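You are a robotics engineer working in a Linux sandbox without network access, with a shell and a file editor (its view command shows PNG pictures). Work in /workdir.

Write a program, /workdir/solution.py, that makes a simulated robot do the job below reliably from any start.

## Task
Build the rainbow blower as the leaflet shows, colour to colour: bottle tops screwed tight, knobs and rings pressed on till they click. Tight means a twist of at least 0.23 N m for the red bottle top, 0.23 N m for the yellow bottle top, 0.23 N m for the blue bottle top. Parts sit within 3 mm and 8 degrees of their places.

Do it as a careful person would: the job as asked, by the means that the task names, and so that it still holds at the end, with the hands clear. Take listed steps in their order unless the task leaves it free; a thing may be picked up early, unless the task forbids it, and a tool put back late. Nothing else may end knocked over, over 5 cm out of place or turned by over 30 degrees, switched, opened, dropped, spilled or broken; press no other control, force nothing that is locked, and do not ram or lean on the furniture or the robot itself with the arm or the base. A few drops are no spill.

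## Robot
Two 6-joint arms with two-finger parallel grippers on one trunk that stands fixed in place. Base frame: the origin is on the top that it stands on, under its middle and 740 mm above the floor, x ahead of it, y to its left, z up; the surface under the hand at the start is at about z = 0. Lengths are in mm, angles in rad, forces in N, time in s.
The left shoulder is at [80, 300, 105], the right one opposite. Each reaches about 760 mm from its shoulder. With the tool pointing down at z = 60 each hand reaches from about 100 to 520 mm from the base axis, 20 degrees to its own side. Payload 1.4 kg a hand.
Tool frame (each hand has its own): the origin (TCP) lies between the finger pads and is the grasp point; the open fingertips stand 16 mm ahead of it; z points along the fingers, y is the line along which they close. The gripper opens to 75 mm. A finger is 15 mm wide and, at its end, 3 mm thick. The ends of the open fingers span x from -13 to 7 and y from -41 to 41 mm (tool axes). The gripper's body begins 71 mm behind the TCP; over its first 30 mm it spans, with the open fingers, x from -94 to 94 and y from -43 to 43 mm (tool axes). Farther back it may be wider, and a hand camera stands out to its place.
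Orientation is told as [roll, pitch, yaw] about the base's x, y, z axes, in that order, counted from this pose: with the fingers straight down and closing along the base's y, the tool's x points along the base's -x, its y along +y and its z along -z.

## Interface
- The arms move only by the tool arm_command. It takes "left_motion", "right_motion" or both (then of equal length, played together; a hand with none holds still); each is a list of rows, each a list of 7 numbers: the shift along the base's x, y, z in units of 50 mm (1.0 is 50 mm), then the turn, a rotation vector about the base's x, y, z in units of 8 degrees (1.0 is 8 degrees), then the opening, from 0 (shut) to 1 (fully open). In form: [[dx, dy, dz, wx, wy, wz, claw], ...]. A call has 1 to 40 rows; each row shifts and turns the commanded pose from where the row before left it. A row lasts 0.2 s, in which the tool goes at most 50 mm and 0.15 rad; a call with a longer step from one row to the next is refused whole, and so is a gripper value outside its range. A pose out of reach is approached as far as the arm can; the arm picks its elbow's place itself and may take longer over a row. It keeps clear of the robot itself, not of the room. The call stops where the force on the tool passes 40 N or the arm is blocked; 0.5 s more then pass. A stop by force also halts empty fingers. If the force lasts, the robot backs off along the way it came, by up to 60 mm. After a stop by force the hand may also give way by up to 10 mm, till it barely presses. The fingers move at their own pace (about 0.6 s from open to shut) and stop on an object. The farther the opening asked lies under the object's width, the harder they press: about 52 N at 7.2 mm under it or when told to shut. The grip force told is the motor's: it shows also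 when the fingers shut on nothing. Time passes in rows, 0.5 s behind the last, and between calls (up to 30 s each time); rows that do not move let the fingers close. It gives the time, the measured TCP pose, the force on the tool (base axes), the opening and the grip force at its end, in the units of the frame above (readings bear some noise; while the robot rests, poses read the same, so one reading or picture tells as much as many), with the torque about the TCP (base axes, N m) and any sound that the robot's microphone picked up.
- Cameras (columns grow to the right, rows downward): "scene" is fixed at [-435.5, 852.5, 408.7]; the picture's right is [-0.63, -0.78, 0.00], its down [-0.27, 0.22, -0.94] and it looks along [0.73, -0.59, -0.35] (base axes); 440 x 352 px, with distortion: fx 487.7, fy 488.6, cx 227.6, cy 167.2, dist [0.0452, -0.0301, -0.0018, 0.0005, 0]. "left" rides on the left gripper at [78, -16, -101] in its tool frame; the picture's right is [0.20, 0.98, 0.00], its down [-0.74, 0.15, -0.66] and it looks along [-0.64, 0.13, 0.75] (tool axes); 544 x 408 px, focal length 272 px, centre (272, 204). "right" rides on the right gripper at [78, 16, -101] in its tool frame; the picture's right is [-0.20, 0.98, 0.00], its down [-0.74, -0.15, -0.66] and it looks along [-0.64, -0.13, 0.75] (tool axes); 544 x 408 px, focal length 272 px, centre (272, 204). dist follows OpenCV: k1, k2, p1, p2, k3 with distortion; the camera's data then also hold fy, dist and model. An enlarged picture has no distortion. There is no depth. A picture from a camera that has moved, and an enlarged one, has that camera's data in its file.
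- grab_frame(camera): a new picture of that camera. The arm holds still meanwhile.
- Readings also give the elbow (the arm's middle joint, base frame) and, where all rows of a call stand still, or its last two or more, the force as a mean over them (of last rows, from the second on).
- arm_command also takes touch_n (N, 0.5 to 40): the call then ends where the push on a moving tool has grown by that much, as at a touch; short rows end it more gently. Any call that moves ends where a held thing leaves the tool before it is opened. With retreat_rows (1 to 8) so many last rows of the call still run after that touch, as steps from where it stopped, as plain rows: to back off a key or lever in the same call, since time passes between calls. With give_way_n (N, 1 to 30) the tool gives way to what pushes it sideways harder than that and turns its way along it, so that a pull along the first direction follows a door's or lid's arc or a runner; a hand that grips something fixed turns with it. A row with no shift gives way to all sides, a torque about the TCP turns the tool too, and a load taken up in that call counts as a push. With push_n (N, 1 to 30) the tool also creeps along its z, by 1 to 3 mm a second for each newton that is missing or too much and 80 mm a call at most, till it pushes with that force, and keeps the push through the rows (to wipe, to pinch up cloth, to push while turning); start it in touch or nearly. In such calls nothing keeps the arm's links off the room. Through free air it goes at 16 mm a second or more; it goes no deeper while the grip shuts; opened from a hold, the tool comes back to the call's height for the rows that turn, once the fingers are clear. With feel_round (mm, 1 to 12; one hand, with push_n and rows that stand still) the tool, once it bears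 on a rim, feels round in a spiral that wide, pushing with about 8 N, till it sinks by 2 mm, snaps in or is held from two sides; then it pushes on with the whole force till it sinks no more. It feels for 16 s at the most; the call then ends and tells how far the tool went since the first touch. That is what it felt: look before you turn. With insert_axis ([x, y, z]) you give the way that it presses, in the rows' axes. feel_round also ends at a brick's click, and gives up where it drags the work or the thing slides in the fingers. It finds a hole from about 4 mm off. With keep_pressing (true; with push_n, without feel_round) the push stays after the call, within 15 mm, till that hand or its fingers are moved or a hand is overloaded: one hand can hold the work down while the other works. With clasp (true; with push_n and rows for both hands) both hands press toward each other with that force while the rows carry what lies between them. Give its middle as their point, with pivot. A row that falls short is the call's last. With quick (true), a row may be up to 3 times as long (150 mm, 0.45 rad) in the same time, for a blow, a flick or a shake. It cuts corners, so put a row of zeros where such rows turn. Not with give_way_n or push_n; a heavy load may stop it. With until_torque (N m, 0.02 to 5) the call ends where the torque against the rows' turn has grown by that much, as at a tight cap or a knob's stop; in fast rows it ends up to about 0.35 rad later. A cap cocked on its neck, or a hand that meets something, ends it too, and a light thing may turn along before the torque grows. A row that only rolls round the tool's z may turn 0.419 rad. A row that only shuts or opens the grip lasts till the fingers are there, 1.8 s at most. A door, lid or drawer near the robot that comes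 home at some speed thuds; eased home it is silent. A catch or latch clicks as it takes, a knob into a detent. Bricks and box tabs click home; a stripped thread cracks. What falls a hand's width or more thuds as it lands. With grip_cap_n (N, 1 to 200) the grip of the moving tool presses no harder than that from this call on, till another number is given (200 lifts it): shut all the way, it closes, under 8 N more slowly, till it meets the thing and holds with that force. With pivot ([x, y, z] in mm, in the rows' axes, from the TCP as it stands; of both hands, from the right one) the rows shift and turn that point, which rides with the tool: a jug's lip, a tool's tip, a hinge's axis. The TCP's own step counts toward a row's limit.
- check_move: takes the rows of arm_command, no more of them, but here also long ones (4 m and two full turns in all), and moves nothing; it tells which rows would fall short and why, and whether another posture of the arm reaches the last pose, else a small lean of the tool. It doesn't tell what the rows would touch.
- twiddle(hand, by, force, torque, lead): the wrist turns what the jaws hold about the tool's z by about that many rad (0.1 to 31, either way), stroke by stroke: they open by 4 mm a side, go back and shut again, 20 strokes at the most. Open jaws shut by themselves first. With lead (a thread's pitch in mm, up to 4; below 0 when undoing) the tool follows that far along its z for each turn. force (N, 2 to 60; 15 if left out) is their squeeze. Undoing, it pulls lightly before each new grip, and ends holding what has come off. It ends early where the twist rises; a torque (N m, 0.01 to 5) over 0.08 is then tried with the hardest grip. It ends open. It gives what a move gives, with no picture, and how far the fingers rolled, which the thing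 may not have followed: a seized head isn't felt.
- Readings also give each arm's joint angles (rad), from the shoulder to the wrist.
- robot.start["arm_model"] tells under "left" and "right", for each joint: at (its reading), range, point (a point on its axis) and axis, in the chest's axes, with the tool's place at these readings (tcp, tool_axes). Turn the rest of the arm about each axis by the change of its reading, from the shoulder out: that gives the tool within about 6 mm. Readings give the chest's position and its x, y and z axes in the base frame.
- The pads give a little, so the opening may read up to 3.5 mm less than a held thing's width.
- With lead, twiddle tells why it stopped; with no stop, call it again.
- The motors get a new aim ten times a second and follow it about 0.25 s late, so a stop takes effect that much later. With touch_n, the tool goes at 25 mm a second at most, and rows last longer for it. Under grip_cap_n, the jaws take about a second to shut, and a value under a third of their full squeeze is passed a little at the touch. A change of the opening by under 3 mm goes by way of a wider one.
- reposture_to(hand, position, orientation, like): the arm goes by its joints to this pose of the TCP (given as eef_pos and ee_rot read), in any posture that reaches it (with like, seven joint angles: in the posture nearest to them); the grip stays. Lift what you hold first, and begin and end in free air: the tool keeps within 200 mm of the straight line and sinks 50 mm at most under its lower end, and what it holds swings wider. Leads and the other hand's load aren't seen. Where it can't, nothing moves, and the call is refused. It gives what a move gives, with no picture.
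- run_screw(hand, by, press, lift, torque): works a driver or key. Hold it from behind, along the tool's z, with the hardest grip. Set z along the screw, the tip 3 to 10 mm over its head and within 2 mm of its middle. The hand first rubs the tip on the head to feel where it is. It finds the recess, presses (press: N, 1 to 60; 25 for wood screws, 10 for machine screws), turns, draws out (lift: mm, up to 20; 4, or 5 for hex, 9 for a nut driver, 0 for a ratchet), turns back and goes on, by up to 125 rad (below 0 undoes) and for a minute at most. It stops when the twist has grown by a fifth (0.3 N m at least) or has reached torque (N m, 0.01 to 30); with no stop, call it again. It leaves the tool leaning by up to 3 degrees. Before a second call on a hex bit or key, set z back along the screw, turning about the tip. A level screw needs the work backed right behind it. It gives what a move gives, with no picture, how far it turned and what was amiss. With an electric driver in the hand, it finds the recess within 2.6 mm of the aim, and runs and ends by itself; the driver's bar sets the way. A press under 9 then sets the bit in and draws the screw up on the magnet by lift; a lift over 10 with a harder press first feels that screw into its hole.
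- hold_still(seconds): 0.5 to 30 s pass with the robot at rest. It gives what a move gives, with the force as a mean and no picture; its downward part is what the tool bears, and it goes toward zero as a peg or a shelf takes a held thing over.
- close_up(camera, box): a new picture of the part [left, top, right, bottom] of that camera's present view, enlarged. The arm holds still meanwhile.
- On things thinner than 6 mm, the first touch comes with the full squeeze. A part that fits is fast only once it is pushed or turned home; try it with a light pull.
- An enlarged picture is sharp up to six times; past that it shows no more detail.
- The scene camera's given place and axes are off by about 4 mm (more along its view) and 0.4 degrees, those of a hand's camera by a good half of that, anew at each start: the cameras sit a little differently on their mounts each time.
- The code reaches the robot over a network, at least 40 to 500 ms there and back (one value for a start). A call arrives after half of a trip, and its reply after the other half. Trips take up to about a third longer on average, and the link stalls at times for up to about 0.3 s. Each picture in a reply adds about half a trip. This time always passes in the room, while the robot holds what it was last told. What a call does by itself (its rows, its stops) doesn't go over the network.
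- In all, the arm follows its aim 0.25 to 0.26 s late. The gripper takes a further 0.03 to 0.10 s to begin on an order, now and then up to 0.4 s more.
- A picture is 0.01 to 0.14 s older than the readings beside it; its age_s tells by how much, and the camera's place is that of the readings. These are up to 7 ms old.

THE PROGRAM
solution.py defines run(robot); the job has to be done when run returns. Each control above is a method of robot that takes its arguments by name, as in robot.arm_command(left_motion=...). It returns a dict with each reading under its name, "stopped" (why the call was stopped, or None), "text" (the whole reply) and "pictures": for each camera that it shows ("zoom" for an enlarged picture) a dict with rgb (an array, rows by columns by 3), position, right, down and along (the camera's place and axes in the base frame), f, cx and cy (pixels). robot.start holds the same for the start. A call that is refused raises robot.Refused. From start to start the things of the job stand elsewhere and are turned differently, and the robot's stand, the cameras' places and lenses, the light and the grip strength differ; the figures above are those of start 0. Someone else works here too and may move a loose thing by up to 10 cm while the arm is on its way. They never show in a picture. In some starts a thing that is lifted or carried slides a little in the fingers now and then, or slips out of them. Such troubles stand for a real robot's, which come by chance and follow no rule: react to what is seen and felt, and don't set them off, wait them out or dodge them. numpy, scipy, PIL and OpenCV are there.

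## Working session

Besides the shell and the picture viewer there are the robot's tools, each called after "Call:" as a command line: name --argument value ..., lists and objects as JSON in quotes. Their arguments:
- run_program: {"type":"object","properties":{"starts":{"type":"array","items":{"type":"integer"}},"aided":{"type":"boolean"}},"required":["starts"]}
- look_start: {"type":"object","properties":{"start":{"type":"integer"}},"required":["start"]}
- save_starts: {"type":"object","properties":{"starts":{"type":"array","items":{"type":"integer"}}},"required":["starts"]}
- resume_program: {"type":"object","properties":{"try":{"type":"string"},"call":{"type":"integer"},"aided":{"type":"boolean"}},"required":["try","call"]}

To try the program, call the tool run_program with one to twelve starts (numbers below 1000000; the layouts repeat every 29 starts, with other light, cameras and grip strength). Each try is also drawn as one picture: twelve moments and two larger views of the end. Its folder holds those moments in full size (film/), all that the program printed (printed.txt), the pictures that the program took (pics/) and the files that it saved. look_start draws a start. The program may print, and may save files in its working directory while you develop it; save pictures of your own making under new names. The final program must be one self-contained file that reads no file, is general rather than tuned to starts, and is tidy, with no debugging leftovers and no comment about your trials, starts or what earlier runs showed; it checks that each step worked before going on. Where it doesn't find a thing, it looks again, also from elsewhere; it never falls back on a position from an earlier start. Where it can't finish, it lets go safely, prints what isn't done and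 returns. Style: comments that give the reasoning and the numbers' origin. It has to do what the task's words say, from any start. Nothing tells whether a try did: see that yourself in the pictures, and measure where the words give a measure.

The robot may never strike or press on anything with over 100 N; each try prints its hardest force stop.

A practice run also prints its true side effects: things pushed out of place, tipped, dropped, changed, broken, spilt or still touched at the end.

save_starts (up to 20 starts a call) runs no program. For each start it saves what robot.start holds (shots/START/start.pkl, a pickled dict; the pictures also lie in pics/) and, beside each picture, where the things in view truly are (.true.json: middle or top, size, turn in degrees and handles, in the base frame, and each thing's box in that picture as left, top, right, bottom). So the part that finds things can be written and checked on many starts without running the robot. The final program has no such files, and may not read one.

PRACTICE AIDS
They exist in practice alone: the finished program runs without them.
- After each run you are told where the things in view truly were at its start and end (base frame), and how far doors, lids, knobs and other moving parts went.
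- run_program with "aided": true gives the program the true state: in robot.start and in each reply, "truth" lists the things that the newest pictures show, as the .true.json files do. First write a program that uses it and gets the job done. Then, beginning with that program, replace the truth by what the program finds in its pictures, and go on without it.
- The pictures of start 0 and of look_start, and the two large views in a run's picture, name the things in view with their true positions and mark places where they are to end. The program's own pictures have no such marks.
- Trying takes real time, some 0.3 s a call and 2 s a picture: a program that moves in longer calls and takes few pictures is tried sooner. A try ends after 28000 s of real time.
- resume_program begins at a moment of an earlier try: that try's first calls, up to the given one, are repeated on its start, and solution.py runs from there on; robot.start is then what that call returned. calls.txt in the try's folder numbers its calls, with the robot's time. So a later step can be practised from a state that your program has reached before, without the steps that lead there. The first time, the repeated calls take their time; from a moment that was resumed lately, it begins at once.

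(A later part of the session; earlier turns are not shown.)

```bash
cd /workdir && cat src/40_vision.py
```

```text
# ---------------------------------------------------------------------------------------------
# Seeing
# ---------------------------------------------------------------------------------------------

MAT_TINT = np.array([-0.22, 0.])      # log(red / green), log(blue / green) of the mat in white light
# A finger in the hand frame, slice by slice: z, its far edge in x, its thickness. The near edge is
# at x = -7.
FINGER = [(-16., 5., 2.5), (12., 31., 7.), (54., 92., 23.5), (72., 94., 23.5)]


def tints(rgb):
    logs = np.log(rgb + 6)            # the 6 keeps the grain of dark pixels from passing for colour
    return logs[..., 0] - logs[..., 1], logs[..., 2] - logs[..., 1]


def is_mat(a, b, _brightness=None):
    return (a < -0.13) & (a > -0.35) & (abs(b) < 0.12)


def mat_balance(rgb):
    """Gains that undo the light's and the camera's cast, and the mat's brightness in red."""
    a, b = tints(rgb[::4, ::4].astype(np.float32))
    mat = (a < -0.09) & (abs(b) < 0.25)
    if mat.mean() < 0.03:
        return np.ones(3, np.float32), float(np.median(rgb[..., 0]))
    cast_a, cast_b = np.clip(np.array([np.median(a[mat]), np.median(b[mat])]) - MAT_TINT, -0.15, 0.15)
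    gains = np.exp(-np.float32([cast_a, 0, cast_b]))
    return gains, float(np.median(rgb[::4, ::4, 0][mat]) * gains[0])


class View:
    """A picture of a hand camera, and where that camera truly was."""

    def __init__(self, arm, picture, whole=None):
        self.arm = arm
        self.read = joints_for(arm.side, camera_pose(picture) @ inverse(arm.told_mount))
        # An enlarged picture may show no mat, and takes its balance from the whole one.
        self.gains, self.mat = (whole.gains, whole.mat) if whole else mat_balance(picture['rgb'])
        self.rgb = picture['rgb'].astype(np.float32) * self.gains
        self.size = np.array(self.rgb.shape[1::-1])
        self.focal, self.centre = picture['f'], np.array([picture['cx'], picture['cy']]) - 0.5
        self.sightings = []
        self.opening = arm.opening
        self.locate()

    def locate(self):
        """Places the view by what is now known of the arm's errors."""
        self.pose = self.arm.camera(self.read, self.arm.error)
        self.axes, self.eye = self.pose[:3, :3], self.pose[:3, 3]
        self.hand_pose = self.arm.pose_at(self.read)
        self.hand, self.blobs = self.hand_mask(self.opening), {}

    def project(self, points):
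        local = (points - self.eye) @ self.axes
        return local[..., :2] / np.maximum(local[..., 2:], 1) * self.focal + self.centre

    def depth(self, points):
        return (points - self.eye) @ self.axes[:, Z]

    def rays(self, pixels):
        flat = (pixels - self.centre) / self.focal
        return np.concatenate([flat, np.ones(flat.shape[:-1] + (1,))], -1) @ self.axes.T

    def on_level(self, pixels, height):
        rays = self.rays(pixels)
        return self.eye + rays * ((height - self.eye[Z]) / np.minimum(rays[..., 2:], -0.02))

    def hand_mask(self, opening):
        """The pixels that the gripper may hide, with 1.2 mm to spare."""
        rail = max(40, opening / 2 + 23)
        solids = [np.array([(x, y, z) for x in (-6, 94) for y in (-rail, rail) for z in (68, 86)])]
        for way in (-1, 1):
            slices = [[(x, way * (opening / 2 + y), z) for x in (-7, far) for y in (0, thick)]
                      for z, far, thick in FINGER]
            solids += [np.array(low + high) for low, high in zip(slices[:-1], slices[1:])]
        mask = np.zeros(self.rgb.shape[:2], np.uint8)
        for solid in solids:
            grown = (solid[:, None] + 1.2 * np.vstack([np.eye(3), -np.eye(3)])).reshape(-1, 3)
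            outline = np.clip(self.project(apply(self.hand_pose, grown)), -2e4, 2e4)
            cv2.fillConvexPoly(mask, cv2.convexHull(np.int32(np.round(outline))), 1)
        return mask > 0

    def shows(self, pixels, border=0):
        """Whether pixels are inside the picture and not behind the gripper."""
        inside = ((pixels >= border) & (pixels <= self.size - 1 - border)).all(-1)
        column, row = np.moveaxis(np.int32(np.clip(np.round(pixels), 0, self.size - 1)), -1, 0)
        return inside & ~self.hand[row, column]

    def clearness(self, points):
        """From 0 to 1: how well it would show a part at each of these points."""
        shown = self.shows(self.project(points), 20) & (self.depth(points) > 50)
        return shown * np.exp(-(norm(points - self.eye) / 450) ** 4)

    def blur(self, point):
        """By how much the view may misplace a part there, for the errors left after calibration."""
        return 5 + (norm(point - self.eye) / 75) ** 2

    def sample(self, pixels):
        pixels = pixels.astype(np.float32)
        return cv2.remap(self.rgb, pixels[..., 0], pixels[..., 1], cv2.INTER_LINEAR,
                         borderMode=cv2.BORDER_REPLICATE)

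    def strength(self, rgb, colour):
        """Above 0 where pixels have that colour. The limits lie between the tints of the paints
        (red 1.2, -0.1; yellow 0.2, -1.4; blue -0.55, 0.6), the wood (0.4, -0.6) and the mat."""
        a, b = tints(rgb)
        if colour == RED:
            return a + np.minimum(b, 0) - 0.35
        if colour == YELLOW:
            return -b - 1.6 * np.maximum(a, 0) - 0.3
        if colour == BLUE:
            return b - 0.25
        neutral = 3 * np.minimum(np.minimum(a + 0.11, 0.2 - a), 0.25 - abs(b))
        return np.minimum(neutral, np.log((rgb[..., 0] + 1) / (1.05 * self.mat)))

    def on_mat(self, place, radius):
        """Whether there is mat around a place; there is none round the leaflet's drawings."""
        circle = np.c_[np.cos(TURNS), np.sin(TURNS), 0 * TURNS]
        pixels = self.project(place * [1, 1, 0] + np.vstack([circle * (radius + 8), circle * (radius + 25)]))
        return is_mat(*tints(self.sample(pixels[None])[0, self.shows(pixels)])).sum() > 9

    def patches(self, colour):
        """The picture's connected patches of a colour, numbered from 1."""
        if colour not in self.blobs:
            mask = np.uint8((self.strength(self.rgb, colour) > 0) & ~self.hand)
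            # Closing bridges glints on a bottle top and the holes in a valve's flange.
            mask = cv2.morphologyEx(mask, cv2.MORPH_CLOSE, np.ones((3, 3), np.uint8))
            self.blobs[colour] = cv2.connectedComponents(mask)[1].astype(np.int16)
        return self.blobs[colour]

    def near(self, thing, things):
        """Those of the things that may hide this one or adjoin it in the picture."""
        def cone(item):
            to = item.place + item.pose[:3, Z] * item.tubes[:, 5].max() / 2 - self.eye
            return unit(to), np.hypot(item.radius, item.tubes[:, 5].max() / 2) / norm(to)
        way, width = cone(thing)
        return [other for other in things if other is not thing
                and norm(cone(other)[0] - way) < 1.2 * (cone(other)[1] + width)]


class Match:
    """Compares the pixels that a thing should colour in a view with those that have its colour."""

    def __init__(self, view, thing, others=()):
        self.score = self.shown = 0.
        self.numbers = self.due = self.seen = []
        corners = [(x * r, y * r, z) for r, *ends in thing.tubes[:, 3:6]
                   for x in (-1, 1) for y in (-1, 1) for z in ends]
        corners = apply(thing.pose, np.array(corners))
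        if view.depth(corners).min() < 20:
            return
        spots = view.project(corners)
        low, high = spots.min(0), spots.max(0)
        low, high, step = low - 0.15 * (high - low), high + 0.15 * (high - low), (high - low).max() / 44
        step = max(1, int(step))
        pixels = np.mgrid[int(low[0]):int(high[0]) + 1:step,
                          int(low[1]):int(high[1]) + 1:step].reshape(2, -1).T
        _, colour, owner = cast([thing, *others], view.eye, view.rays(pixels))
        due = (colour == thing.colour) & (owner == 0)
        whole = (thing.meet(view.eye, view.rays(pixels))[1] == thing.colour) if others else due
        judged = view.shows(pixels) & (colour != UNSURE) & ((colour != thing.colour) | due)
        pixels, due = pixels[judged], due[judged]
        if due.sum() < 8:
            return
        numbers = view.patches(thing.colour)[pixels[:, 1], pixels[:, 0]]
        self.numbers = np.unique(numbers[due & (numbers > 0)])
        seen = np.isin(numbers, self.numbers)
        self.score = (seen & due).sum() / (seen | due).sum()
        self.shown = due.sum() / max(1, whole.sum())
        self.due, self.seen = pixels[due], pixels[seen]


def slide_onto(view, thing, others=(), patch=None):
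    """Shifts a guess on its level till its paint is centred on a patch, or on what it overlaps."""
    match = Match(view, thing, others)
    for _ in range(3):
        patch = match.seen if patch is None else patch
        if not len(patch) or not len(match.due):
            break
        middle = thing.paint_middle
        aim = view.project(middle) + patch.mean(0) - match.due.mean(0)
        thing.pose = shift(*(view.on_level(aim, middle[Z]) - middle)) @ thing.pose
        match, patch = Match(view, thing, others), None
    return match


def outline(view, thing, others):
    """Points on the thing (in its frame) where its paint ends against something else, with the
    outward direction in the picture and the paint's colour."""
    if thing.colour == WHITE:              # its sides stand out too, by brightness if not by tint
        thing = thing.at(thing.pose)
        thing.tubes[:, 6] = WHITE
    eye = (view.eye - thing.place) @ thing.pose[:3, :3]
    points, ways, colours = [], [], []
    for x, y, inner, outer, foot, top, colour in thing.tubes[thing.tubes[:, 6] >= 0]:
        before = len(points)
        per_mm = view.focal / norm(eye - [x, y, foot]) / 3            # one point in three pixels
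        for radius in {inner, outer} - {0}:
            turn = np.linspace(0, 2 * np.pi, int(np.clip(2 * np.pi * radius * per_mm, 24, 100)), False)
            for z in (foot, top) if top - foot > 0.3 else (top,):
                points += list(np.c_[x + radius * np.cos(turn), y + radius * np.sin(turn), z + 0 * turn])
                ways += list(np.c_[-np.sin(turn), np.cos(turn), 0 * turn])
        away = np.hypot(eye[X] - x, eye[Y] - y)
        if away > outer and top - foot > 3:                           # the two sides of the wall
            for way in (-1, 1):
                turn = np.arctan2(eye[Y] - y, eye[X] - x) + way * np.arccos(outer / away)
                for z in np.linspace(foot, top, int(np.clip((top - foot) * per_mm / 2, 2, 16)) + 2)[1:-1]:
                    points.append((x + outer * np.cos(turn), y + outer * np.sin(turn), z))
                    ways.append((0, 0, 1))
        colours += [int(colour)] * (len(points) - before)
    points, ways, colours = np.array(points), np.array(ways), np.array(colours)
    placed = apply(thing.pose, points)
    pixels, depth = view.project(placed), view.depth(placed)
    normals = unit(view.project(apply(thing.pose, points + 0.05 * ways)) - pixels)[:, ::-1] * [1, -1]

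    def beside(distance):
        return cast([thing, *others], view.eye, view.rays(pixels + distance * normals))

    (_, left, left_owner), (_, right, right_owner) = beside(0.6), beside(-0.6)
    flipped = (left == colours) & (left_owner == 0)
    keep = flipped != ((right == colours) & (right_owner == 0))
    normals[flipped] *= -1
    (out_depth, outside, _), (_, inside, owner) = beside(2.5), beside(-1.5)
    keep &= (inside == colours) & (owner == 0) & (outside != colours) & (outside != UNSURE)
    keep &= (out_depth > depth - 3) & (depth > 20) & view.shows(pixels, 4)
    return points[keep], normals[keep], colours[keep]


def find_edges(view, pixels, normals, colours, reach):
    """How far along each normal the paint really ends, within reach pixels, and whether it does."""
    steps = np.arange(-reach - 1.5, reach + 1.6, 0.5)
    profile = view.sample(pixels[:, None] + steps[:, None] * normals[:, None])
    paint = np.zeros(profile.shape[:2], np.float32)
    for colour in set(colours):
        paint[colours == colour] = np.clip(view.strength(profile[colours == colour], colour), -0.3, 0.3)
    # White is bright in every channel. The running maximum from outside fills the flange's holes.
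    white = np.clip(np.log((profile[colours == WHITE].min(-1) + 6) / (view.mat + 6)), -0.6, 0.7)
    paint[colours == WHITE] = np.maximum.accumulate(white[:, ::-1], axis=1)[:, ::-1]
    drop, steps = paint[:, :-6] - paint[:, 6:], steps[3:-3]
    best = (drop * (1 - 0.5 * abs(steps) / reach)).argmax(1)
    found, offsets = drop[np.arange(len(best)), best] > 0.15, steps[best]
    # The edge lies where a blurred pixel is half paint and half background.
    steps = np.arange(-2.5, 2.51, 0.25)
    for _ in range(3):
        profile = view.sample(pixels[:, None] + (offsets[:, None] + steps)[..., None] * normals[:, None])
        dull = np.where(colours == WHITE, 0.5, 0.85)[:, None, None]     # hue counts more than shade
        profile = profile - dull * profile.mean(-1, keepdims=True)
        outside = profile[:, -3:].mean(1, keepdims=True)
        contrast = profile[:, :3].mean(1, keepdims=True) - outside
        share = ((profile - outside) * contrast).sum(-1) / ((contrast ** 2).sum(-1) + 1e-6)
        offsets = offsets + np.clip((np.clip(share, 0, 1)[:, 2:-2].mean(1) - 0.5) * 4.25, -1.2, 1.2)
    return offsets, found


class Fit:
    """Moves a thing till its outline lies on the edges in the views.

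    doubt: how far the first guess may be off, in shift and turn along the base's axes.
    reaches: how far to look for the edges in each round, in pixels of a whole picture.
    A seventh unknown is the width by which blur and glare seem to swell the paint."""

    def __init__(self, views, thing, others, doubt, reaches=(5, 3, 2)):
        guess, swell = thing.pose, 0.
        prior = np.diag(1 / np.r_[doubt, 0.3] ** 2)
        self.support, self.count, self.certainty = 0., 0, np.zeros((6, 6))
        for reach in reaches:
            edges, expected = [], 0
            for view in views:
                points, normals, colours = outline(view, thing, view.near(thing, others))
                expected += len(points)
                if len(points):
                    zoom = np.sqrt(view.focal / 272)
                    pixels = view.project(apply(thing.pose, points))
                    offsets, found = find_edges(view, pixels, normals, colours, round(reach * zoom ** 2))
                    edges.append((view, zoom, points[found], normals[found],
                                  (pixels + offsets[:, None] * normals)[found]))
            if sum(len(edge[2]) for edge in edges) < 8:
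                self.support, self.count = 0., 0
                return
            for width in np.maximum(reach / np.array([2, 3.5, 5, 6.5]), 0.45):
                matrix, vector, self.count = np.zeros((7, 7)), np.zeros(7), 0
                for view, zoom, points, normals, targets in edges:
                    placed = apply(thing.pose, points)
                    local = (placed - view.eye) @ view.axes
                    miss = ((targets - view.project(placed)) * normals).sum(1) / zoom - swell
                    slope = np.c_[normals, -(normals * local[:, :2]).sum(1) / local[:, Z]] @ view.axes.T
                    slope *= view.focal / local[:, 2:] / zoom
                    slope = np.c_[slope, np.cross(placed - thing.place, slope), np.ones(len(miss))]
                    weight = 1 / (1 + (miss / width) ** 2) ** 2 / (1.5 * width) ** 2
                    matrix += slope.T @ (slope * weight[:, None])
                    vector += slope.T @ (weight * miss)
                    self.count += int((abs(miss) < 0.8).sum())
                # Nothing shows how a round thing is turned about its own axis; that stays as it is.
                spin = np.r_[0, 0, 0, thing.pose[:3, Z], 0] * (0 if thing.kind == 'box' else 1e3)
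                step = np.linalg.solve(matrix + prior + np.outer(spin, spin), vector + prior @ np.r_[gap(thing.pose, guess), -swell])
                thing.pose, swell = nudge(thing.pose, step[:6]), swell + step[6]
            self.support = self.count / expected
        # What the edges alone say about the pose, as the inverse of a covariance.
        self.certainty = matrix[:6, :6] - np.outer(matrix[6, :6], matrix[6, :6]) / (matrix[6, 6] + prior[6, 6])


def spot_upright(view, slack, known=()):
    """All upright parts and box fittings that the view shows besides known ones, each with its Fit.

    slack: by how much the view's height over the table may be wrong."""
    found = []
    for colour in (*COLOURS, WHITE):
        patches = view.patches(colour)
        areas = np.bincount(patches.ravel())
        explained = {0, *(number for shade, number in known if shade == colour)}
        for number in np.argsort(-areas):
            if number in explained or areas[number] < 24:
                continue
            pixels = np.argwhere(patches == number)[:, ::-1]
            tried = []
            for kind in ['valve'] if colour == WHITE else set(SHAPES) - {'valve'}:
                level = BOX_TOP if kind in ('socket', 'spindle') else 0.
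                thing = Thing(kind, colour, np.eye(4))
                place = view.on_level(pixels.mean(0), level + thing.paint_height)
                if norm(place - view.eye) > 620:
                    continue
                across = np.ptp(view.on_level(pixels, level + thing.paint_height)
                                @ unit(np.cross(place - view.eye, [0, 0, 1]) + 1e-6))
                if 0.6 < across / (2 * thing.radius) < 1.45 and (level or view.on_mat(place, thing.radius)):
                    thing.pose = shift(place[X], place[Y], level)
                    tried.append((slide_onto(view, thing, patch=pixels).score, level, thing))
            fitted = []
            for score, level, thing in sorted(tried, key=lambda entry: -entry[0])[:2]:
                if score > 0.3:
                    fit = Fit([view], thing, [], [30, 30, slack / 2, slack / 600, slack / 600, 1])
                    match = Match(view, thing)
                    if (match.score > 0.58 and match.shown > 0.6 and fit.support > 0.5
                            and abs(thing.place[Z] - level) < slack + 8):
                        fitted.append((match.score + fit.support - abs(thing.place[Z] - level) / slack / 5,
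                                       thing, fit, match))
            if fitted:
                _, thing, fit, match = max(fitted, key=lambda entry: entry[0])
                explained |= set(match.numbers)
                found.append((thing, fit))
    return found


def spot_anyhow(view, part, patch, others, levels):
    """The pose of a part that lies any way round on one of these levels, and how well it suits a
    patch in a close-up: about 2 at best."""
    tried = []
    for level in levels:
        for angle in np.array([0, 30, 60, 90, 105, 140, 180]) * DEG:
            for towards in TURNS[::4] if 0 < angle < np.pi else [0]:
                guess = part.at(part.lying(angle, towards, np.array([0, 0, level])))
                middle = guess.paint_middle
                guess.pose = shift(*view.on_level(patch.mean(0), middle[Z]) - middle) @ guess.pose
                tried.append((slide_onto(view, guess, others, patch).score, level, guess))
    tried.sort(key=lambda entry: -entry[0])
    rated = []
    for _, level, guess in tried[:10] + [entry for entry in tried[10:] if tilt(entry[2].pose) == 0]:
        fit = Fit([view], guess, others, [20, 20, 10, 0.2, 0.2, 0.2], (8, 5, 3, 2, 1))
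        worth = fit.support * (fit.count > 25) + Match(view, guess, others).score
        # What floats or sinks is unlikely; most things stand as they were put; and a bottle top's
        # band looks the same from both ends, but the collar tells where its neck is.
        worth += 0.05 * (tilt(guess.pose) < 8 * DEG) - abs(guess.lowest - level) / 60
        if part.kind == 'bottle':
            guess.tubes = np.array([(0, 0, *COLLAR, part.colour)])
            worth += 0.2 * min(Match(view, guess).score, 0.5)
        rated.append((worth, guess.pose))
    rated.sort(key=lambda entry: -entry[0])
    note('anyhow', str(part), [(round(float(w), 2), round(tilt(p) / DEG), round(p[Z, 3])) for w, p in rated[:5]], rated[0][1][:3, 2:].T)
    return rated[0]


def best_cover(view, thing, poses):
    """The one of these poses that puts most of the thing's paint on pixels of its colour."""
    circle = np.c_[np.cos(TURNS[::6]), np.sin(TURNS[::6]), 0 * TURNS[::6]]
    cover = np.zeros(len(poses))
    for x, y, inner, outer, foot, top, colour in thing.tubes[thing.tubes[:, 6] >= 0]:
        pixels = view.project(apply(poses, circle * (inner + outer) / 2 + [x, y, (foot + top) / 2]))
        column, row = np.moveaxis(np.int32(np.clip(pixels, 0, view.size - 1)), -1, 0)
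        painted = view.patches(int(colour))[row, column] > 0
        cover += (view.shows(pixels) * np.where(painted, 1, -0.3)).sum(-1)
    return poses[cover.argmax()]


def find_mount(arm, views):
    """Corrects the camera's place on the gripper by where it sees the open fingertips.

    The fingers stay put from view to view, so they are dark where every view is dark."""
    view = views[0]
    across, along = np.meshgrid(np.arange(-22, 22, 0.25), np.arange(22, -26, -0.25))
    matrix, vector = np.zeros((3, 3)), np.zeros(3)
    for way in (-1, 1):
        tip = np.array([-4.7, way * (FULL_OPENING / 2 + 1), -15.7])      # its rounded corner
        end, root = view.project(apply(view.hand_pose, np.array([tip, tip + [0, 2 * way, 20]])))
        up = unit(end - root)
        pixels = end + across[..., None] * [-up[1], up[0]] + along[..., None] * up
        levels = np.array([v.sample(pixels)[..., 1] / v.mat for v in views])
        level = levels.max(0)
        limit = (np.median(level[:20]) + np.percentile(level[-30:], 10)) / 2
        numbers = cv2.connectedComponents(np.uint8(level < limit))[1]
        finger = numbers == np.bincount(numbers[-1], numbers[-1] > 0).argmax()
        row = np.argmax(finger.sum(1) >= 10)                  # 2.5 pixels: the tip's own width
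        if not 4 < row < len(finger) - 20 or finger[row + 16].sum() > 70:
            return
        ray = view.rays(pixels[row, int(np.flatnonzero(finger[row + 8]).mean())])
        ray = unit(ray @ view.hand_pose[:3, :3])
        square = np.eye(3) - np.outer(ray, ray)
        matrix += square
        vector += square @ tip
    place = np.linalg.solve(matrix, vector)
    if norm(place - arm.mount[:3, 3]) < 12:    # five times the mount's usual error
        arm.mount = make_pose(arm.mount[:3, :3], place)
```

```bash
cd /workdir && cat src/50_world.py
```

```text
# ---------------------------------------------------------------------------------------------
# The map, and the arms' reading errors
# ---------------------------------------------------------------------------------------------

# From one pose to the next a joint's play (most in the first and last) changes its error by:
JOINT_PLAY = np.array([0.17, 0.08, 0.08, 0.1, 0.1, 0.2]) * DEG


class Mark:
    """Something that stood upright and still through several views: x, y, z and heading."""

    def __init__(self, thing):
        self.state = np.r_[thing.place[:2], 0., heading(thing.pose)]
        self.height_doubt = 5. if thing.kind == 'bottle' else 0.2     # it may stand in the holder

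    @property
    def pose(self):
        return shift(*self.state[:3]) @ about(Z, self.state[3])


def add_sighting(view, mark, thing, fit, offset=np.eye(4)):
    """Keeps a fitted pose in the camera's frame, where later corrections don't change it."""
    turn = np.kron(np.eye(2), view.axes)
    doubt = np.linalg.inv(turn.T @ fit.certainty @ turn + np.diag([1e-4] * 3 + [1.] * 3))
    doubt += np.diag([0.3, 0.3, 0.6, 0.1 * DEG, 0.1 * DEG, 0.1 * DEG]) ** 2     # the shapes' own error
    view.sightings.append((mark, offset, inverse(view.pose) @ thing.pose,
                           np.linalg.cholesky(np.linalg.inv(doubt)).T))


def calibrate(arms, views, tolerances=(4, 4)):
    """Finds the reading errors and the marks' places with which all sightings agree best.

    tolerances: for each round, how many mm a sighting may be off and still count half."""
    views = [view for view in views if view.sightings]
    marks = list({id(s[0]): s[0] for view in views for s in view.sightings}.values())
    size = len(ERROR_SIZE)
    first = {id(item): size * i for i, item in enumerate(arms)}
    first.update({id(mark): size * len(arms) + 4 * i for i, mark in enumerate(marks)})
    prior = 1 / np.concatenate([ERROR_SIZE] * len(arms) + [[1e3, 1e3, m.height_doubt, 10] for m in marks]) ** 2
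    trials = np.vstack([np.zeros(size), np.diag(ERROR_SIZE) / 100])
    for tolerance in tolerances:
        matrix = np.diag(prior)
        vector = -prior * np.concatenate([arm.error for arm in arms] + [m.state * [0, 0, 1, 0] for m in marks])
        for view in views:
            cameras = view.arm.camera(view.read, view.arm.error + trials)
            camera, sway = cameras[0], gap(cameras[0], cameras[1:]).T / (ERROR_SIZE / 100)
            turn = np.kron(np.eye(2), camera[:3, :3])
            slopes, misses, plays = [], [], []
            for mark, offset, local, root in view.sightings:
                seen, due = camera @ local, mark.pose @ offset
                miss, way = gap(seen, due), seen[:3, 3] - camera[:3, 3]
                whiten = root @ turn.T / np.hypot(1, norm(np.cross(miss[:3], unit(way))) / tolerance) ** 2
                lever = np.eye(6)
                lever[:3, 3:] = np.cross(way, np.eye(3))
                slope = np.zeros((6, len(prior)))
                a, m = first[id(view.arm)], first[id(mark)]
                slope[:, a:a + size] = lever @ sway
                slope[:3, m:m + 3] = -np.eye(3)
                slope[:, m + 3] = -np.r_[np.cross([0, 0, 1], due[:3, 3] - mark.state[:3]), 0, 0, 1]
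                slopes.append(whiten @ slope)
                misses.append(whiten @ miss)
                plays.append(whiten @ lever @ sway[:, :6] * JOINT_PLAY)
            slope, play = np.vstack(slopes), np.vstack(plays)
            weighted = np.linalg.solve(np.eye(len(play)) + play @ play.T, slope).T
            matrix += weighted @ slope
            vector += weighted @ np.concatenate(misses)
        step = np.linalg.solve(matrix, vector)
        for arm in arms:
            arm.set_error(arm.error + step[first[id(arm)]:][:size])
        for mark in marks:
            mark.state = mark.state + step[first[id(mark)]:][:4]


def groups(spots, radius):
    """Sorts (view, thing, fit) entries into groups that lie together, the best attested first."""
    def worth(group):
        return sum(fit.support ** 3 * min(fit.count, 60) for _, _, fit in group)
    spots, result = list(spots), []
    while spots:
        group = max(([s for s in spots if norm((s[1].place - seed[1].place)[:2]) < radius]
                     for seed in spots), key=worth)
        spots = [s for s in spots if s not in group]
        result.append(group)
    return result


def middle_of(group):
    return np.median([thing.place for _, thing, _ in group], axis=0)


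def box_through(places, radius):
    """The box pose that suits most of the fittings found, {(fitting, colour): place}, or None."""
    model = np.array([on_box(*key)[:2, 3] for key in places])
    seen = np.array([place[:2] for place in places.values()])
    best, most = None, 2.
    for i in range(len(seen)):
        for j in range(i):
            (a, b), (c, d) = seen[i] - seen[j], model[i] - model[j]
            pose = about(Z, np.arctan2(b, a) - np.arctan2(d, c))
            pose[:2, 3] = (seen[i] + seen[j] - pose[:2, :2] @ (model[i] + model[j])) / 2
            votes = (1 / (1 + (norm(model @ pose[:2, :2].T + pose[:2, 3] - seen) / radius) ** 4)).sum()
            if votes > most:
                best, most = pose, votes
    return best


class Solid:
    """A block (three half sizes) or an upright drum (radius and half height) to keep clear of."""

    def __init__(self, pose, half):
        self.pose, self.half = pose, np.array(half, float)

    def distance(self, points):
        local = abs((points - self.pose[:3, 3]) @ self.pose[:3, :3])
        if len(self.half) == 2:
            local = np.stack([np.hypot(local[..., X], local[..., Y]), local[..., Z]], -1)
        beyond = local - self.half
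        return norm(np.maximum(beyond, 0)) + np.minimum(beyond.max(-1), 0)


def solids_of(thing):
    if thing.kind == 'box':
        nipple = Solid(thing.pose @ shift(BOX_HALF[X] + 10, BOX_MIDDLE[Y], 16), (10, 5, 5))
        return [Solid(thing.pose @ shift(*BOX_MIDDLE), BOX_HALF), nipple] + [
            Solid(thing.pose @ on_box(fitting, colour) @ shift(z=7), (radius, 7))
            for fitting, radius in (('socket', 18.3), ('spindle', 4)) for colour in COLOURS]
    return [Solid(thing.pose @ shift(z=(foot + top) / 2), (radius, (top - foot) / 2))
            for radius, foot, top in BODIES[thing.kind]]


class World:
    """Both arms and everything on the table."""

    def __init__(self, robot):
        self.robot = robot
        self.arms = [Arm(robot, side) for side in FOOT]
        self.views = []                    # the whole pictures that serve the calibration
        self.box, self.parts, self.furniture = None, [], []
        self.sides = None                  # the table's ends in y
        self.cells = None                  # points all over the table ...
        self.unsure = None                 # ... and how likely each is to hide a missing part

    @property
    def things(self):
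        return [self.box, *self.parts] if self.box else []

    def look(self, arm):
        return View(arm, self.robot.grab_frame(camera=arm.side)['pictures'][arm.side])

    def enlarge(self, view, point, across):
        """A close-up, that many mm across, around a point that the view shows."""
        size = view.size * np.clip(across * view.focal / view.depth(point) / view.size[1], 1 / 5, 0.9)
        corner = np.clip(view.project(point) - size / 2, 0, view.size - size)
        box = [int(v) for v in (*corner, *(corner + size))]
        return View(view.arm, self.robot.close_up(camera=view.arm.side, box=box)['pictures']['zoom'], view)

    def recalibrate(self, tolerances=(3,)):
        calibrate(self.arms, self.views, tolerances)

    def map_parts(self, rounds):
        """Finds box and upright parts in the views, and calibrates the arms by them.

        Each round names how far heights and places may still be wrong."""
        for slack, radius in rounds:
            spots = {}
            for view in self.views:
                view.sightings = []
                for thing, fit in spot_upright(view, slack):
                    spots.setdefault((thing.kind, thing.colour), []).append((view, thing, fit))
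            found = {key: groups(entries, radius) for key, entries in spots.items()}
            pose = box_through({key: middle_of(found[key][0]) for key in found if key[0] not in KINDS},
                               radius / 2)
            if pose is None:
                raise Trouble('the air box was not seen')
            self.box, self.parts = Thing('box', None, pose), []
            self.box.mark = Mark(self.box)
            for key, candidates in found.items():
                for group in candidates[:3 if key[0] == 'valve' else 1]:
                    if key[0] in KINDS:
                        part = Thing(*key, shift(*middle_of(group)))
                        part.mark = Mark(part)
                        self.parts.append(part)
                    for view, thing, fit in group:
                        if key[0] in KINDS:
                            add_sighting(view, part.mark, thing, fit)
                        else:
                            thing.pose = thing.pose @ about(Z, heading(pose) - heading(thing.pose))
                            add_sighting(view, self.box.mark, thing, fit, on_box(*key))
            self.recalibrate(np.geomspace(radius * 0.7, 3, 4))
            for view in self.views:
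                view.locate()
            for thing in self.things:
                thing.pose = thing.mark.pose

    def map_furniture(self):
        """Finds the table's sides, the leaflet and the wooden holder in a plan of the views."""
        cell = 4.
        plan = np.moveaxis(np.mgrid[-80:840:cell, -1000:1000:cell], 0, -1)

        def share(test, height):
            points = np.dstack([plan, np.full(plan.shape[:2], height)])
            seen, passed = np.zeros((2,) + plan.shape[:2])
            for view in self.views:
                pixels = view.project(points)
                shown = view.shows(pixels) & (view.depth(points) > 50) & (norm(points - view.eye) < 750)
                rgb = view.sample(pixels)
                seen += shown
                passed += shown & test(*tints(rgb), rgb[..., 0] / view.mat)
            return passed / np.maximum(seen, 1)

        def tidy(mask, width):
            return cv2.morphologyEx(np.uint8(mask), cv2.MORPH_OPEN, np.ones((width, width), np.uint8))

        mat = tidy(share(is_mat, 0.) > 0.24, 3)
        sides = plan[0, mat.sum(0) * cell > 150, Y]
        self.sides = sides.min(), sides.max()
        self.cells = np.mgrid[20:620:30, sides.min():sides.max():30, 10:11].reshape(3, -1).T
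        self.unsure = 0.1 + np.prod([1 - 0.8 * view.clearness(self.cells) for view in self.views], axis=0)
        self.furniture = [Solid(shift(400, y, 0), (900, 100, 900)) for y in (sides.min() - 100, sides.max() + 100)]
        # The leaflet's foot is where the mat gives way to paper; above it the sheet leans back.
        paper = share(lambda a, b, bright: (a > -0.1) & (a < 0.2) & (abs(b) < 0.3) & (bright > 0.9), 0.) > 0.5
        hidden = tidy(cv2.morphologyEx(np.uint8(paper), cv2.MORPH_CLOSE, np.ones((9, 9), np.uint8))
                      & (mat == 0) & (plan[..., X] > 450), 7)
        foot = np.array([plan[row, column] for column, row in enumerate(hidden.argmax(0))
                         if 0 < plan[row, column, X] < 700 and sides.min() + 50 < plan[row, column, Y] < sides.max() - 50])
        if len(foot) > 25:
            lines = [(slope, np.median(foot[:, X] - slope * foot[:, Y])) for slope in np.arange(-0.3, 0.3, 0.01)]
            on_line = [abs(foot[:, X] - slope * foot[:, Y] - x) < 6 for slope, x in lines]
            best = max(range(len(lines)), key=lambda i: on_line[i].sum())
            (slope, x), ends = lines[best], np.percentile(foot[on_line[best], Y], [2, 98])
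            self.furniture.append(Solid(shift(x + slope * ends.mean(), ends.mean()) @ about(Z, -np.arctan(slope))
                                        @ about(Y, 15 * DEG) @ shift(60, 0, 130), (62, np.ptp(ends) / 2 + 20, 155)))
        wood = share(lambda a, b, _: (a > 0.15) & (a < 0.7) & (b < -0.25) & (b > -1) & (b > -2.6 * a), 21.) > 0.55
        wood = tidy(cv2.morphologyEx(np.uint8(wood), cv2.MORPH_CLOSE, np.ones((7, 7), np.uint8)), 5)
        count, numbers = cv2.connectedComponents(wood)
        for number in range(1, count):
            (x, y), size, turn = cv2.minAreaRect(np.float32(plan[numbers == number]))
            if 120 < max(size) < 320 and min(size) < 100 and x > 0 and sides.min() < y < sides.max():
                self.furniture.append(Solid(shift(x, y, 10.5) @ about(Z, turn * DEG),
                                            (size[0] / 2 + 2, size[1] / 2 + 2, 10.5)))

    def move_box(self, pose):
        """Keeps the box flat on the table, and takes along what is on it."""
        self.box.pose = shift(*pose[:2, 3]) @ about(Z, heading(pose))
        for part in self.parts:
            if part.seat is not None:
                part.pose = self.box.pose @ part.seat

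    def others(self, view, *these):
        """All things but these, with held ones where the hand has them."""
        for arm in self.arms:
            if arm.held:
                arm.held.pose = (view.hand_pose if arm is view.arm else arm.pose) @ arm.grasp
        return [thing for thing in self.things if thing not in these]

    def sight_box(self, view, afresh=False):
        """The box's pose as this view has it, or None. What is fixed to it counts as part of it."""
        fixed = [part for part in self.parts if part.fast and part.kind in ('knob', 'bottle', 'ring')]
        box = self.box.at(self.box.pose)
        box.tubes = np.vstack([box.tubes] + [tubes_of(p.kind, p.colour, p.seat[:3, 3]) for p in fixed])
        if afresh:                         # as far as someone may have moved it, and a little more
            x, y, turn = np.mgrid[-120:121:5, -120:121:5, -30:31:3].reshape(3, -1)
            box.pose = best_cover(view, box, box.pose @ shift(x, y) @ about(Z, turn * DEG))
        guess = box.pose
        fit = Fit([view], box, self.others(view, self.box, *fixed), [5, 5, 3, 0.01, 0.01, 0.03], (10, 6, 3, 2))
        note('box', fit.support, fit.count, gap(guess, box.pose) / [1, 1, 1, DEG, DEG, DEG])
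        if fit.support < 0.45 or fit.count < 60:
            return None
        self.move_box(box.pose)
        return box.pose

    def sight(self, view, part, guesses, doubt):
        """The part's pose as a close-up has it, or None if it is near none of the guesses."""
        others = self.others(view, part)
        zoom = self.enlarge(view, part.at(guesses[0]).paint_middle, 2.2 * BULK[part.kind][0] + 40)
        best, support = None, 0.55
        for guess in guesses:
            seen = part.at(guess)
            fit = Fit([zoom], seen, others, doubt, (8, 4, 2, 1))
            note('sight', str(part), fit.support, fit.count, gap(part.pose, seen.pose) / [1, 1, 1, DEG, DEG, DEG])
            if fit.support > support and fit.count > 14:
                best, support = seen.pose, fit.support
            if support > 0.8:
                break
        return best

    def follow_moves(self, view):
        """Follows upright parts that someone has put elsewhere, as far as the view shows them."""
        known, unseen = set(), []
        for part in self.others(view, self.box):
            guess, near = part.at(part.pose), view.near(part, self.things)
            loose = part.seat is None and part is not view.arm.held
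            match = slide_onto(view, guess, near) if loose else Match(view, guess, near)
            if not loose or (match.score > 0.4 and norm(guess.place - part.place) < view.blur(part.place)):
                known |= {(part.colour, number) for number in match.numbers}
            else:
                unseen.append(part)
        for thing, fit in spot_upright(view, 4, known):
            alike = [part for part in unseen if (part.kind, part.colour) == (thing.kind, thing.colour)
                     and norm(part.place - thing.place) < 130]
            if alike and fit.count > 15:
                part = min(alike, key=lambda part: norm(part.place - thing.place))
                unseen.remove(part)
                if norm(part.place - thing.place) > view.blur(part.place):
                    note('moved', str(part), thing.place - part.place, fit.support, fit.count)
                    part.pose = shift(*thing.place[:2], thing.place[Z] * (thing.place[Z] > 4))

    def missing(self):
        """Kind and colour of each part of the kit that isn't on the map."""
        kit = [(kind, WHITE if kind == 'valve' else colour) for kind in KINDS for colour in COLOURS]
        return list(Counter(kit) - Counter((part.kind, part.colour) for part in self.parts))

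    def lose(self, part):
        """Takes a part off the map; it is to be looked for around its last place."""
        self.parts.remove(part)
        self.suspect(part.middle, 90)

    def suspect(self, place, radius):
        self.unsure += 5 * np.exp(-(norm(self.cells[:, :2] - place[:2]) / radius) ** 2)

    def suspect_strays(self):
        """Leads the search to where the views show a missing part's colour."""
        for colour in {colour for _, colour in self.missing()}:
            for view in self.views:
                for patch in self.strays(view, colour):
                    self.suspect(view.on_level(patch.mean(0), 25.), 50)

    def over_box(self, point):
        return (abs(apply(inverse(self.box.pose), point) - BOX_MIDDLE)[:2] < np.add(BOX_HALF[:2], 10)).all()

    def strays(self, view, colour):
        """The patches of a colour that nothing on the map accounts for, the largest first."""
        mask = view.patches(colour) > 0
        pixels = np.argwhere(mask)[:, ::-1]
        for thing in self.others(view):
            grown, margin = thing.at(thing.pose), view.blur(thing.place) / 4
            if thing.colour in (colour, None):
                grown.tubes = thing.tubes[np.isin(thing.tubes[:, 6], (colour, UNSURE))]
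                grown.tubes[:, 2:6] += margin * np.array([-1, 1, -1, 1])
                grown.tubes[:, 2] = np.maximum(grown.tubes[:, 2], 0)
                pixels = pixels[np.isinf(grown.meet(view.eye, view.rays(pixels))[0])]
        mask[:] = False
        mask[pixels[:, 1], pixels[:, 0]] = True
        count, numbers, sizes, middles = cv2.connectedComponentsWithStats(np.uint8(mask))
        patches = []
        for number in np.argsort(-sizes[1:, 4]) + 1:
            place = view.on_level(middles[number], 15.)
            area = sizes[number, 4] * (view.depth(place) / view.focal) ** 2      # in square mm
            if (sizes[number, 4] > 40 and 110 < area < 6000 and norm(place - view.eye) < 520
                    and (view.on_mat(place, 25) or self.over_box(place))):
                patches.append(np.argwhere(numbers == number)[:, ::-1])
        return patches

    def find_missing(self, view):
        """Examines stray patches in close-ups, and maps the missing parts among them."""
        for colour in {colour for _, colour in self.missing()}:
            for patch in self.strays(view, colour)[:3]:
                wanted = [Thing(kind, hue, np.eye(4)) for kind, hue in self.missing() if hue == colour]
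                if not wanted:
                    break
                place = view.on_level(patch.mean(0), 25.)
                zoom = self.enlarge(view, place, 40 + 1.5 * max(BULK[part.kind].max() for part in wanted))
                patch = min(self.strays(zoom, colour), default=None,
                            key=lambda pixels: norm(pixels.mean(0) - zoom.project(place)) / len(pixels))
                if patch is None:
                    continue
                on_box_top = self.over_box(zoom.on_level(patch.mean(0), BOX_TOP + 10))
                levels = (0., BOX_TOP) if on_box_top else (0.,)
                worth, pose, part = max(((*spot_anyhow(zoom, part, patch, self.others(zoom), levels), part)
                                         for part in wanted), key=lambda entry: entry[0])
                if worth > 1.3:
                    part.pose = pose
                    self.parts.append(part)

    def solids(self, without=()):
        pole = Solid(shift(z=300), (50, 300))
        return [pole, *self.furniture] + [solid for thing in self.things if thing not in without
                                          for solid in solids_of(thing)]
```

```bash
cd /workdir && cat src/60_plan.py
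```

```text
# ---------------------------------------------------------------------------------------------
# Planning
# ---------------------------------------------------------------------------------------------

# The arm as balls (x, y, z, radius) in the frames of its links; a finger's y counts from its pad.
FINGER_BALLS = np.array([(x, radius - 0.5, z, radius) for z, radius, along in (
    (-14, 2, (-5, -1, 3)), (-6, 2.8, (-4, 4, 11)), (4, 3.5, (-4, 8, 20)), (15, 5, (-2, 14, 30)),
    (30, 7.5, (0, 22, 44)), (44, 10, (3, 33, 62)), (60, 12.5, (5, 30, 56, 82))) for x in along], float)
HAND_BALLS = np.array([(x, y, 74, 18) for x in (12, 45, 78) for y in (-28, 0, 28)]
                      + [(44, 0, z, 32) for z in (105, 140, 175)] + [(-15, 0, 112, 14)], float)
LINK_BALLS = (np.array([(0, 0, z, 42) for z in (50, 105, 160, 215, 264)], float),
              np.array([(0, 0, z, 40) for z in (50, 105, 160, 210, 252)], float),
              np.array([(25, 0, -30, 36), (60, 0, -62, 40)], float))
PARKED = (0, 220, 330, 0, 0)
TRANSIT_ROOM = 22.       # a moving arm sways and cuts corners by a centimetre or so


def upright(side, swing, reach, height, lean, roll):
    """Joints for a wrist at that swing, reach and height, with the fingers leaning outward."""
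    return joints_for(side, shift(*FOOT[side]) @ about(Z, swing) @ shift(reach, 0, height)
                      @ about(Y, -np.asarray(lean)) @ about(Z, roll) @ shift(*-WRIST))


def viewpoint(arm, swing, reach, height, lean, roll):
    """The same in degrees, as told for the left arm and mirrored for the right."""
    sign = np.sign(FOOT[arm.side][Y])
    return upright(arm.side, sign * swing * DEG, reach, height, lean * DEG, sign * roll * DEG)


def balls(arm, joints, opening, load=None):
    """Centres and radii of the balls that make up the arm: fingers first, upper arm last."""
    upper, fore, pitch, _, hand = arm.links_at(joints)
    finger = FINGER_BALLS + [0, opening / 2, 0, 0]
    side = np.sign(arm.mount[Y, 3])
    riders = [finger, finger * [1, -1, 1, 1], HAND_BALLS, [(-84, 17 * side, 108, 22), (-48, 9 * side, 110, 14)]]
    if load is not None:
        riders.append(load)
    groups_ = ((hand, np.vstack(riders)), (pitch, LINK_BALLS[2]), (fore, LINK_BALLS[1]), (upper, LINK_BALLS[0]))
    return (np.concatenate([apply(link, group[:, :3]) for link, group in groups_], -2),
            np.concatenate([group[:, 3] for _, group in groups_]))


def load_balls(arm):
    """The held part as balls in the hand frame."""
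    if arm.held is None:
        return None
    radius, height = BULK[arm.held.kind]
    if 2 * radius < 1.5 * height:
        size, centres = radius, [(0, 0, z) for z in np.linspace(radius * 0.6, height - radius * 0.6, 3)]
    else:
        size = height / 2 + 2
        centres = [(np.cos(a) * (radius - size + 2), np.sin(a) * (radius - size + 2), height / 2)
                   for a in np.arange(8) * np.pi / 4]
    return np.c_[apply(arm.grasp, np.array(centres)), np.full(len(centres), size)]


class Planner:
    def __init__(self, world):
        self.world = world
        self.random = np.random.default_rng(0)
        self.latest = []                   # arm and joints at the end of the latest route
        self.shunned = []                  # those of them where a trouble followed

    def room(self, arm, joints, opening, without=(), loaded=False, table=0., alone=False):
        """The arm's least distance from everything, for each row of joint angles.

        table: how many mm more than they are the fingers count as being above what's under them."""
        centres, radii = balls(arm, joints, opening, load_balls(arm) if loaded else None)
        fingers = np.arange(len(radii)) < 2 * len(FINGER_BALLS)
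        raised = centres + np.outer(fingers, [0, 0, table])
        room = raised[..., Z].copy()
        low, high = centres.min((0, 1)) - 90, centres.max((0, 1)) + 90
        for solid in self.world.solids((*without, arm.held)):
            middle = solid.pose[:3, 3]
            if norm(np.clip(middle, low, high) - middle) < norm(solid.half):
                room = np.minimum(room, solid.distance(raised))
        # The hand against its own arm, then the whole arm against the other one.
        own = len(radii) - sum(map(len, LINK_BALLS))
        for side, part in ((arm.side, slice(own)), (self.other(arm).side, slice(None))):
            # The robot itself halts the hand 60 mm from a stand's axis.
            stand = Solid(shift(*FOOT[side][:2], 75), (66, 75))
            room[:, part] = np.minimum(room[:, part], stand.distance(centres[:, part]))
        upper = norm(centres[:, :own, None] - centres[:, None, -5:]) - radii[-5:]
        room[:, :own] = np.minimum(room[:, :own], upper.min(-1))
        other = self.other(arm)
        theirs, their_radii = balls(other, viewpoint(other, *PARKED) if alone else other.read, other.opening)
        theirs, their_radii = theirs[their_radii > 12], their_radii[their_radii > 12] + 10
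        for centre, radius in zip(theirs, their_radii):
            if ((centre > low) & (centre < high)).all():
                room = np.minimum(room, norm(centres - centre) - radius)
        return (room - radii).min(-1)

    def other(self, arm):
        return next(other for other in self.world.arms if other is not arm)

    def route(self, arm, goal):
        """Corners in joint space from where the arm is to the goal, clear of everything.

        The shortest way through lifted ends and random upright poses is checked leg by leg; a
        leg that is too tight is made dearer, till the shortest way needs no more checks."""
        opening, self.latest = max(arm.opening, arm.claw * FULL_OPENING), [(arm, goal)]
        ends = np.array([arm.read, goal])
        end_poses = arm.pose_at(ends)
        end_room = self.room(arm, ends, opening, loaded=True)
        lifted = arm.joints_at(shift(z=np.array([25, 50, 80, 110, 150]))[:, None] @ end_poses).reshape(-1, 6)
        low = [ends[:, 0].min() - 0.3, 200, 270, 0, max(ends[:, 5].min() - 0.6, -1.9)]
        high = [ends[:, 0].max() + 0.3, 470, 440, 0.6, min(ends[:, 5].max() + 0.6, 1.9)]
        stops = np.vstack([lifted, upright(arm.side, *self.random.uniform(low, high, (150, 5)).T)])
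        stops = np.vstack([ends, stops[joint_room(stops) > 0.03]])
        stops = stops[np.r_[True, True, self.room(arm, stops[2:], opening, loaded=True) > min(8, *end_room)]]
        cost = norm((stops[:, None] - stops) * [400, 350, 300, 220, 200, 130]) + 50
        checked = np.eye(len(stops), dtype=bool)
        for _ in range(300):
            before = dijkstra(cost, indices=1, return_predecessors=True)[1]
            path = [0]
            while path[-1] != 1:
                path.append(before[path[-1]])
            legs = [(a, b) for a, b in zip(path, path[1:]) if not checked[a, b]]
            if not legs:
                if sum(cost[a, b] for a, b in zip(path, path[1:])) < 1e5:
                    return list(stops[path[1:]])
                break
            for a, b in legs:
                way = np.linspace(stops[a], stops[b], int(cost[a, b] / 12) + 2)
                away = norm(arm.pose_at(way)[:, None, :3, 3] - end_poses[:, :3, 3])
                wanted = np.minimum(TRANSIT_ROOM, (end_room - 1 + 0.25 * away).min(-1))
                room = self.room(arm, way, opening, loaded=True)
                short = max(0, (wanted - room).max())
                cost[a, b] = cost[b, a] = cost[a, b] + 5 * short ** 2 + 1e5 * (room < np.minimum(wanted, 6)).any()
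                checked[a, b] = checked[b, a] = True
        raise Trouble(f'the {arm.side} arm has no free way')

    def stances(self, arm, pose, grasp, opening, without, lift):
        """Rates the ways to have a part at a pose, all round its axis: (hand poses, costs).

        grasp: the part's pose in the hand frame. lift: how far the hand must be able to rise."""
        hands = pose @ about(Z, TURNS) @ inverse(grasp)
        joints = arm.joints_at(np.array([hands, shift(z=lift) @ hands]))
        slack = joint_room(joints).min(0)
        cost = np.full(len(TURNS), np.inf)
        fit = (slack > 0.07) & (abs(hands[:, Z, Y]) < 0.15)       # the pads side by side, to come from above
        if fit.any():
            fit[fit] = self.room(arm, joints[0, fit], opening, without, alone=True) > 0
        if fit.any():
            room = self.room(arm, joints[:, fit].reshape(-1, 6), opening, without, table=8., alone=True)
            room = room.reshape(2, -1).min(0)
            cost[fit] = (np.where(room > 1.5, 16 / np.clip(room, 1, 12), np.inf) + 0.15 / np.minimum(slack[fit], 0.25)
                         + 0.4 * joints[0, fit, 5] ** 2 + 0.5 * joints[0, fit, 0] ** 2)
            for which, there in self.shunned:
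                cost[fit] += 4 * (which is arm) * np.exp(-(norm(joints[1, fit] - there) / 0.4) ** 2)
        return hands, cost

    def strokes(self, arm, pose, grasp, without, lift):
        """Rates the ways to begin a clockwise turn of a part: (hand poses, costs, free angles)."""
        hands, cost = self.stances(arm, pose, grasp, FULL_OPENING, without, 8.)
        free = np.isfinite(cost) & (cost < 9)
        spans = (np.cumprod([np.roll(free, k) for k in range(len(TURNS))], axis=0).sum(0) - 1) * TURNS[1]
        begin = np.isfinite(self.stances(arm, pose, grasp, FULL_OPENING, without, lift)[1]) & (spans > 40 * DEG)
        return hands, np.where(begin, 3 + 1.5 * (210 * DEG - spans), np.inf), spans

    def spots(self, part, near, count):
        """Free places on the table in easy reach, the roomiest and nearest to a point first."""
        low, high = self.world.sides
        places = np.mgrid[160:520:20, low + 80:high - 80:20, 0:1].reshape(3, -1).T
        room = np.min([solid.distance(places + [0, 0, 8]) for solid in self.world.solids((part,))], axis=0)
        room -= BULK[part.kind][0]
        reach = np.min([norm(places - foot) for foot in FOOT.values()], axis=0)
        cost = norm(places[:, :2] - near[:2]) / 5 - np.minimum(room, 60) + np.maximum(abs(reach - 320) - 100, 0)
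        cost[room < 10] = np.inf
        found = []
        while len(found) < count and np.isfinite(cost.min()):
            found.append(places[cost.argmin()])
            cost[norm(places - found[-1]) < 50] = np.inf
        return found

    def lookout(self, arm, points, weights):
        """The free viewpoint that shows most of these points' weight: (that much, joints)."""
        swing, reach, lean, roll = np.mgrid[-100:101:20, 230:411:60, 0:21:20, -105:106:35].reshape(4, -1)
        joints = upright(arm.side, swing * DEG, reach, 340, lean * DEG, roll * DEG)
        joints = joints[joint_room(joints) > 0.05]
        # The first view stands in for all: the fingers are always in the same part of the picture.
        first = next(view for view in self.world.views if view.arm is arm)
        gains = np.array([first.clearness(apply(first.hand_pose @ inverse(hand), points)) @ weights
                          for hand in arm.pose_at(joints)])
        gains *= self.room(arm, joints, FULL_OPENING, loaded=True, alone=True) > 15
        gains *= 1 - 0.03 * norm(joints - arm.read)
        return gains.max(), joints[gains.argmax()]
```

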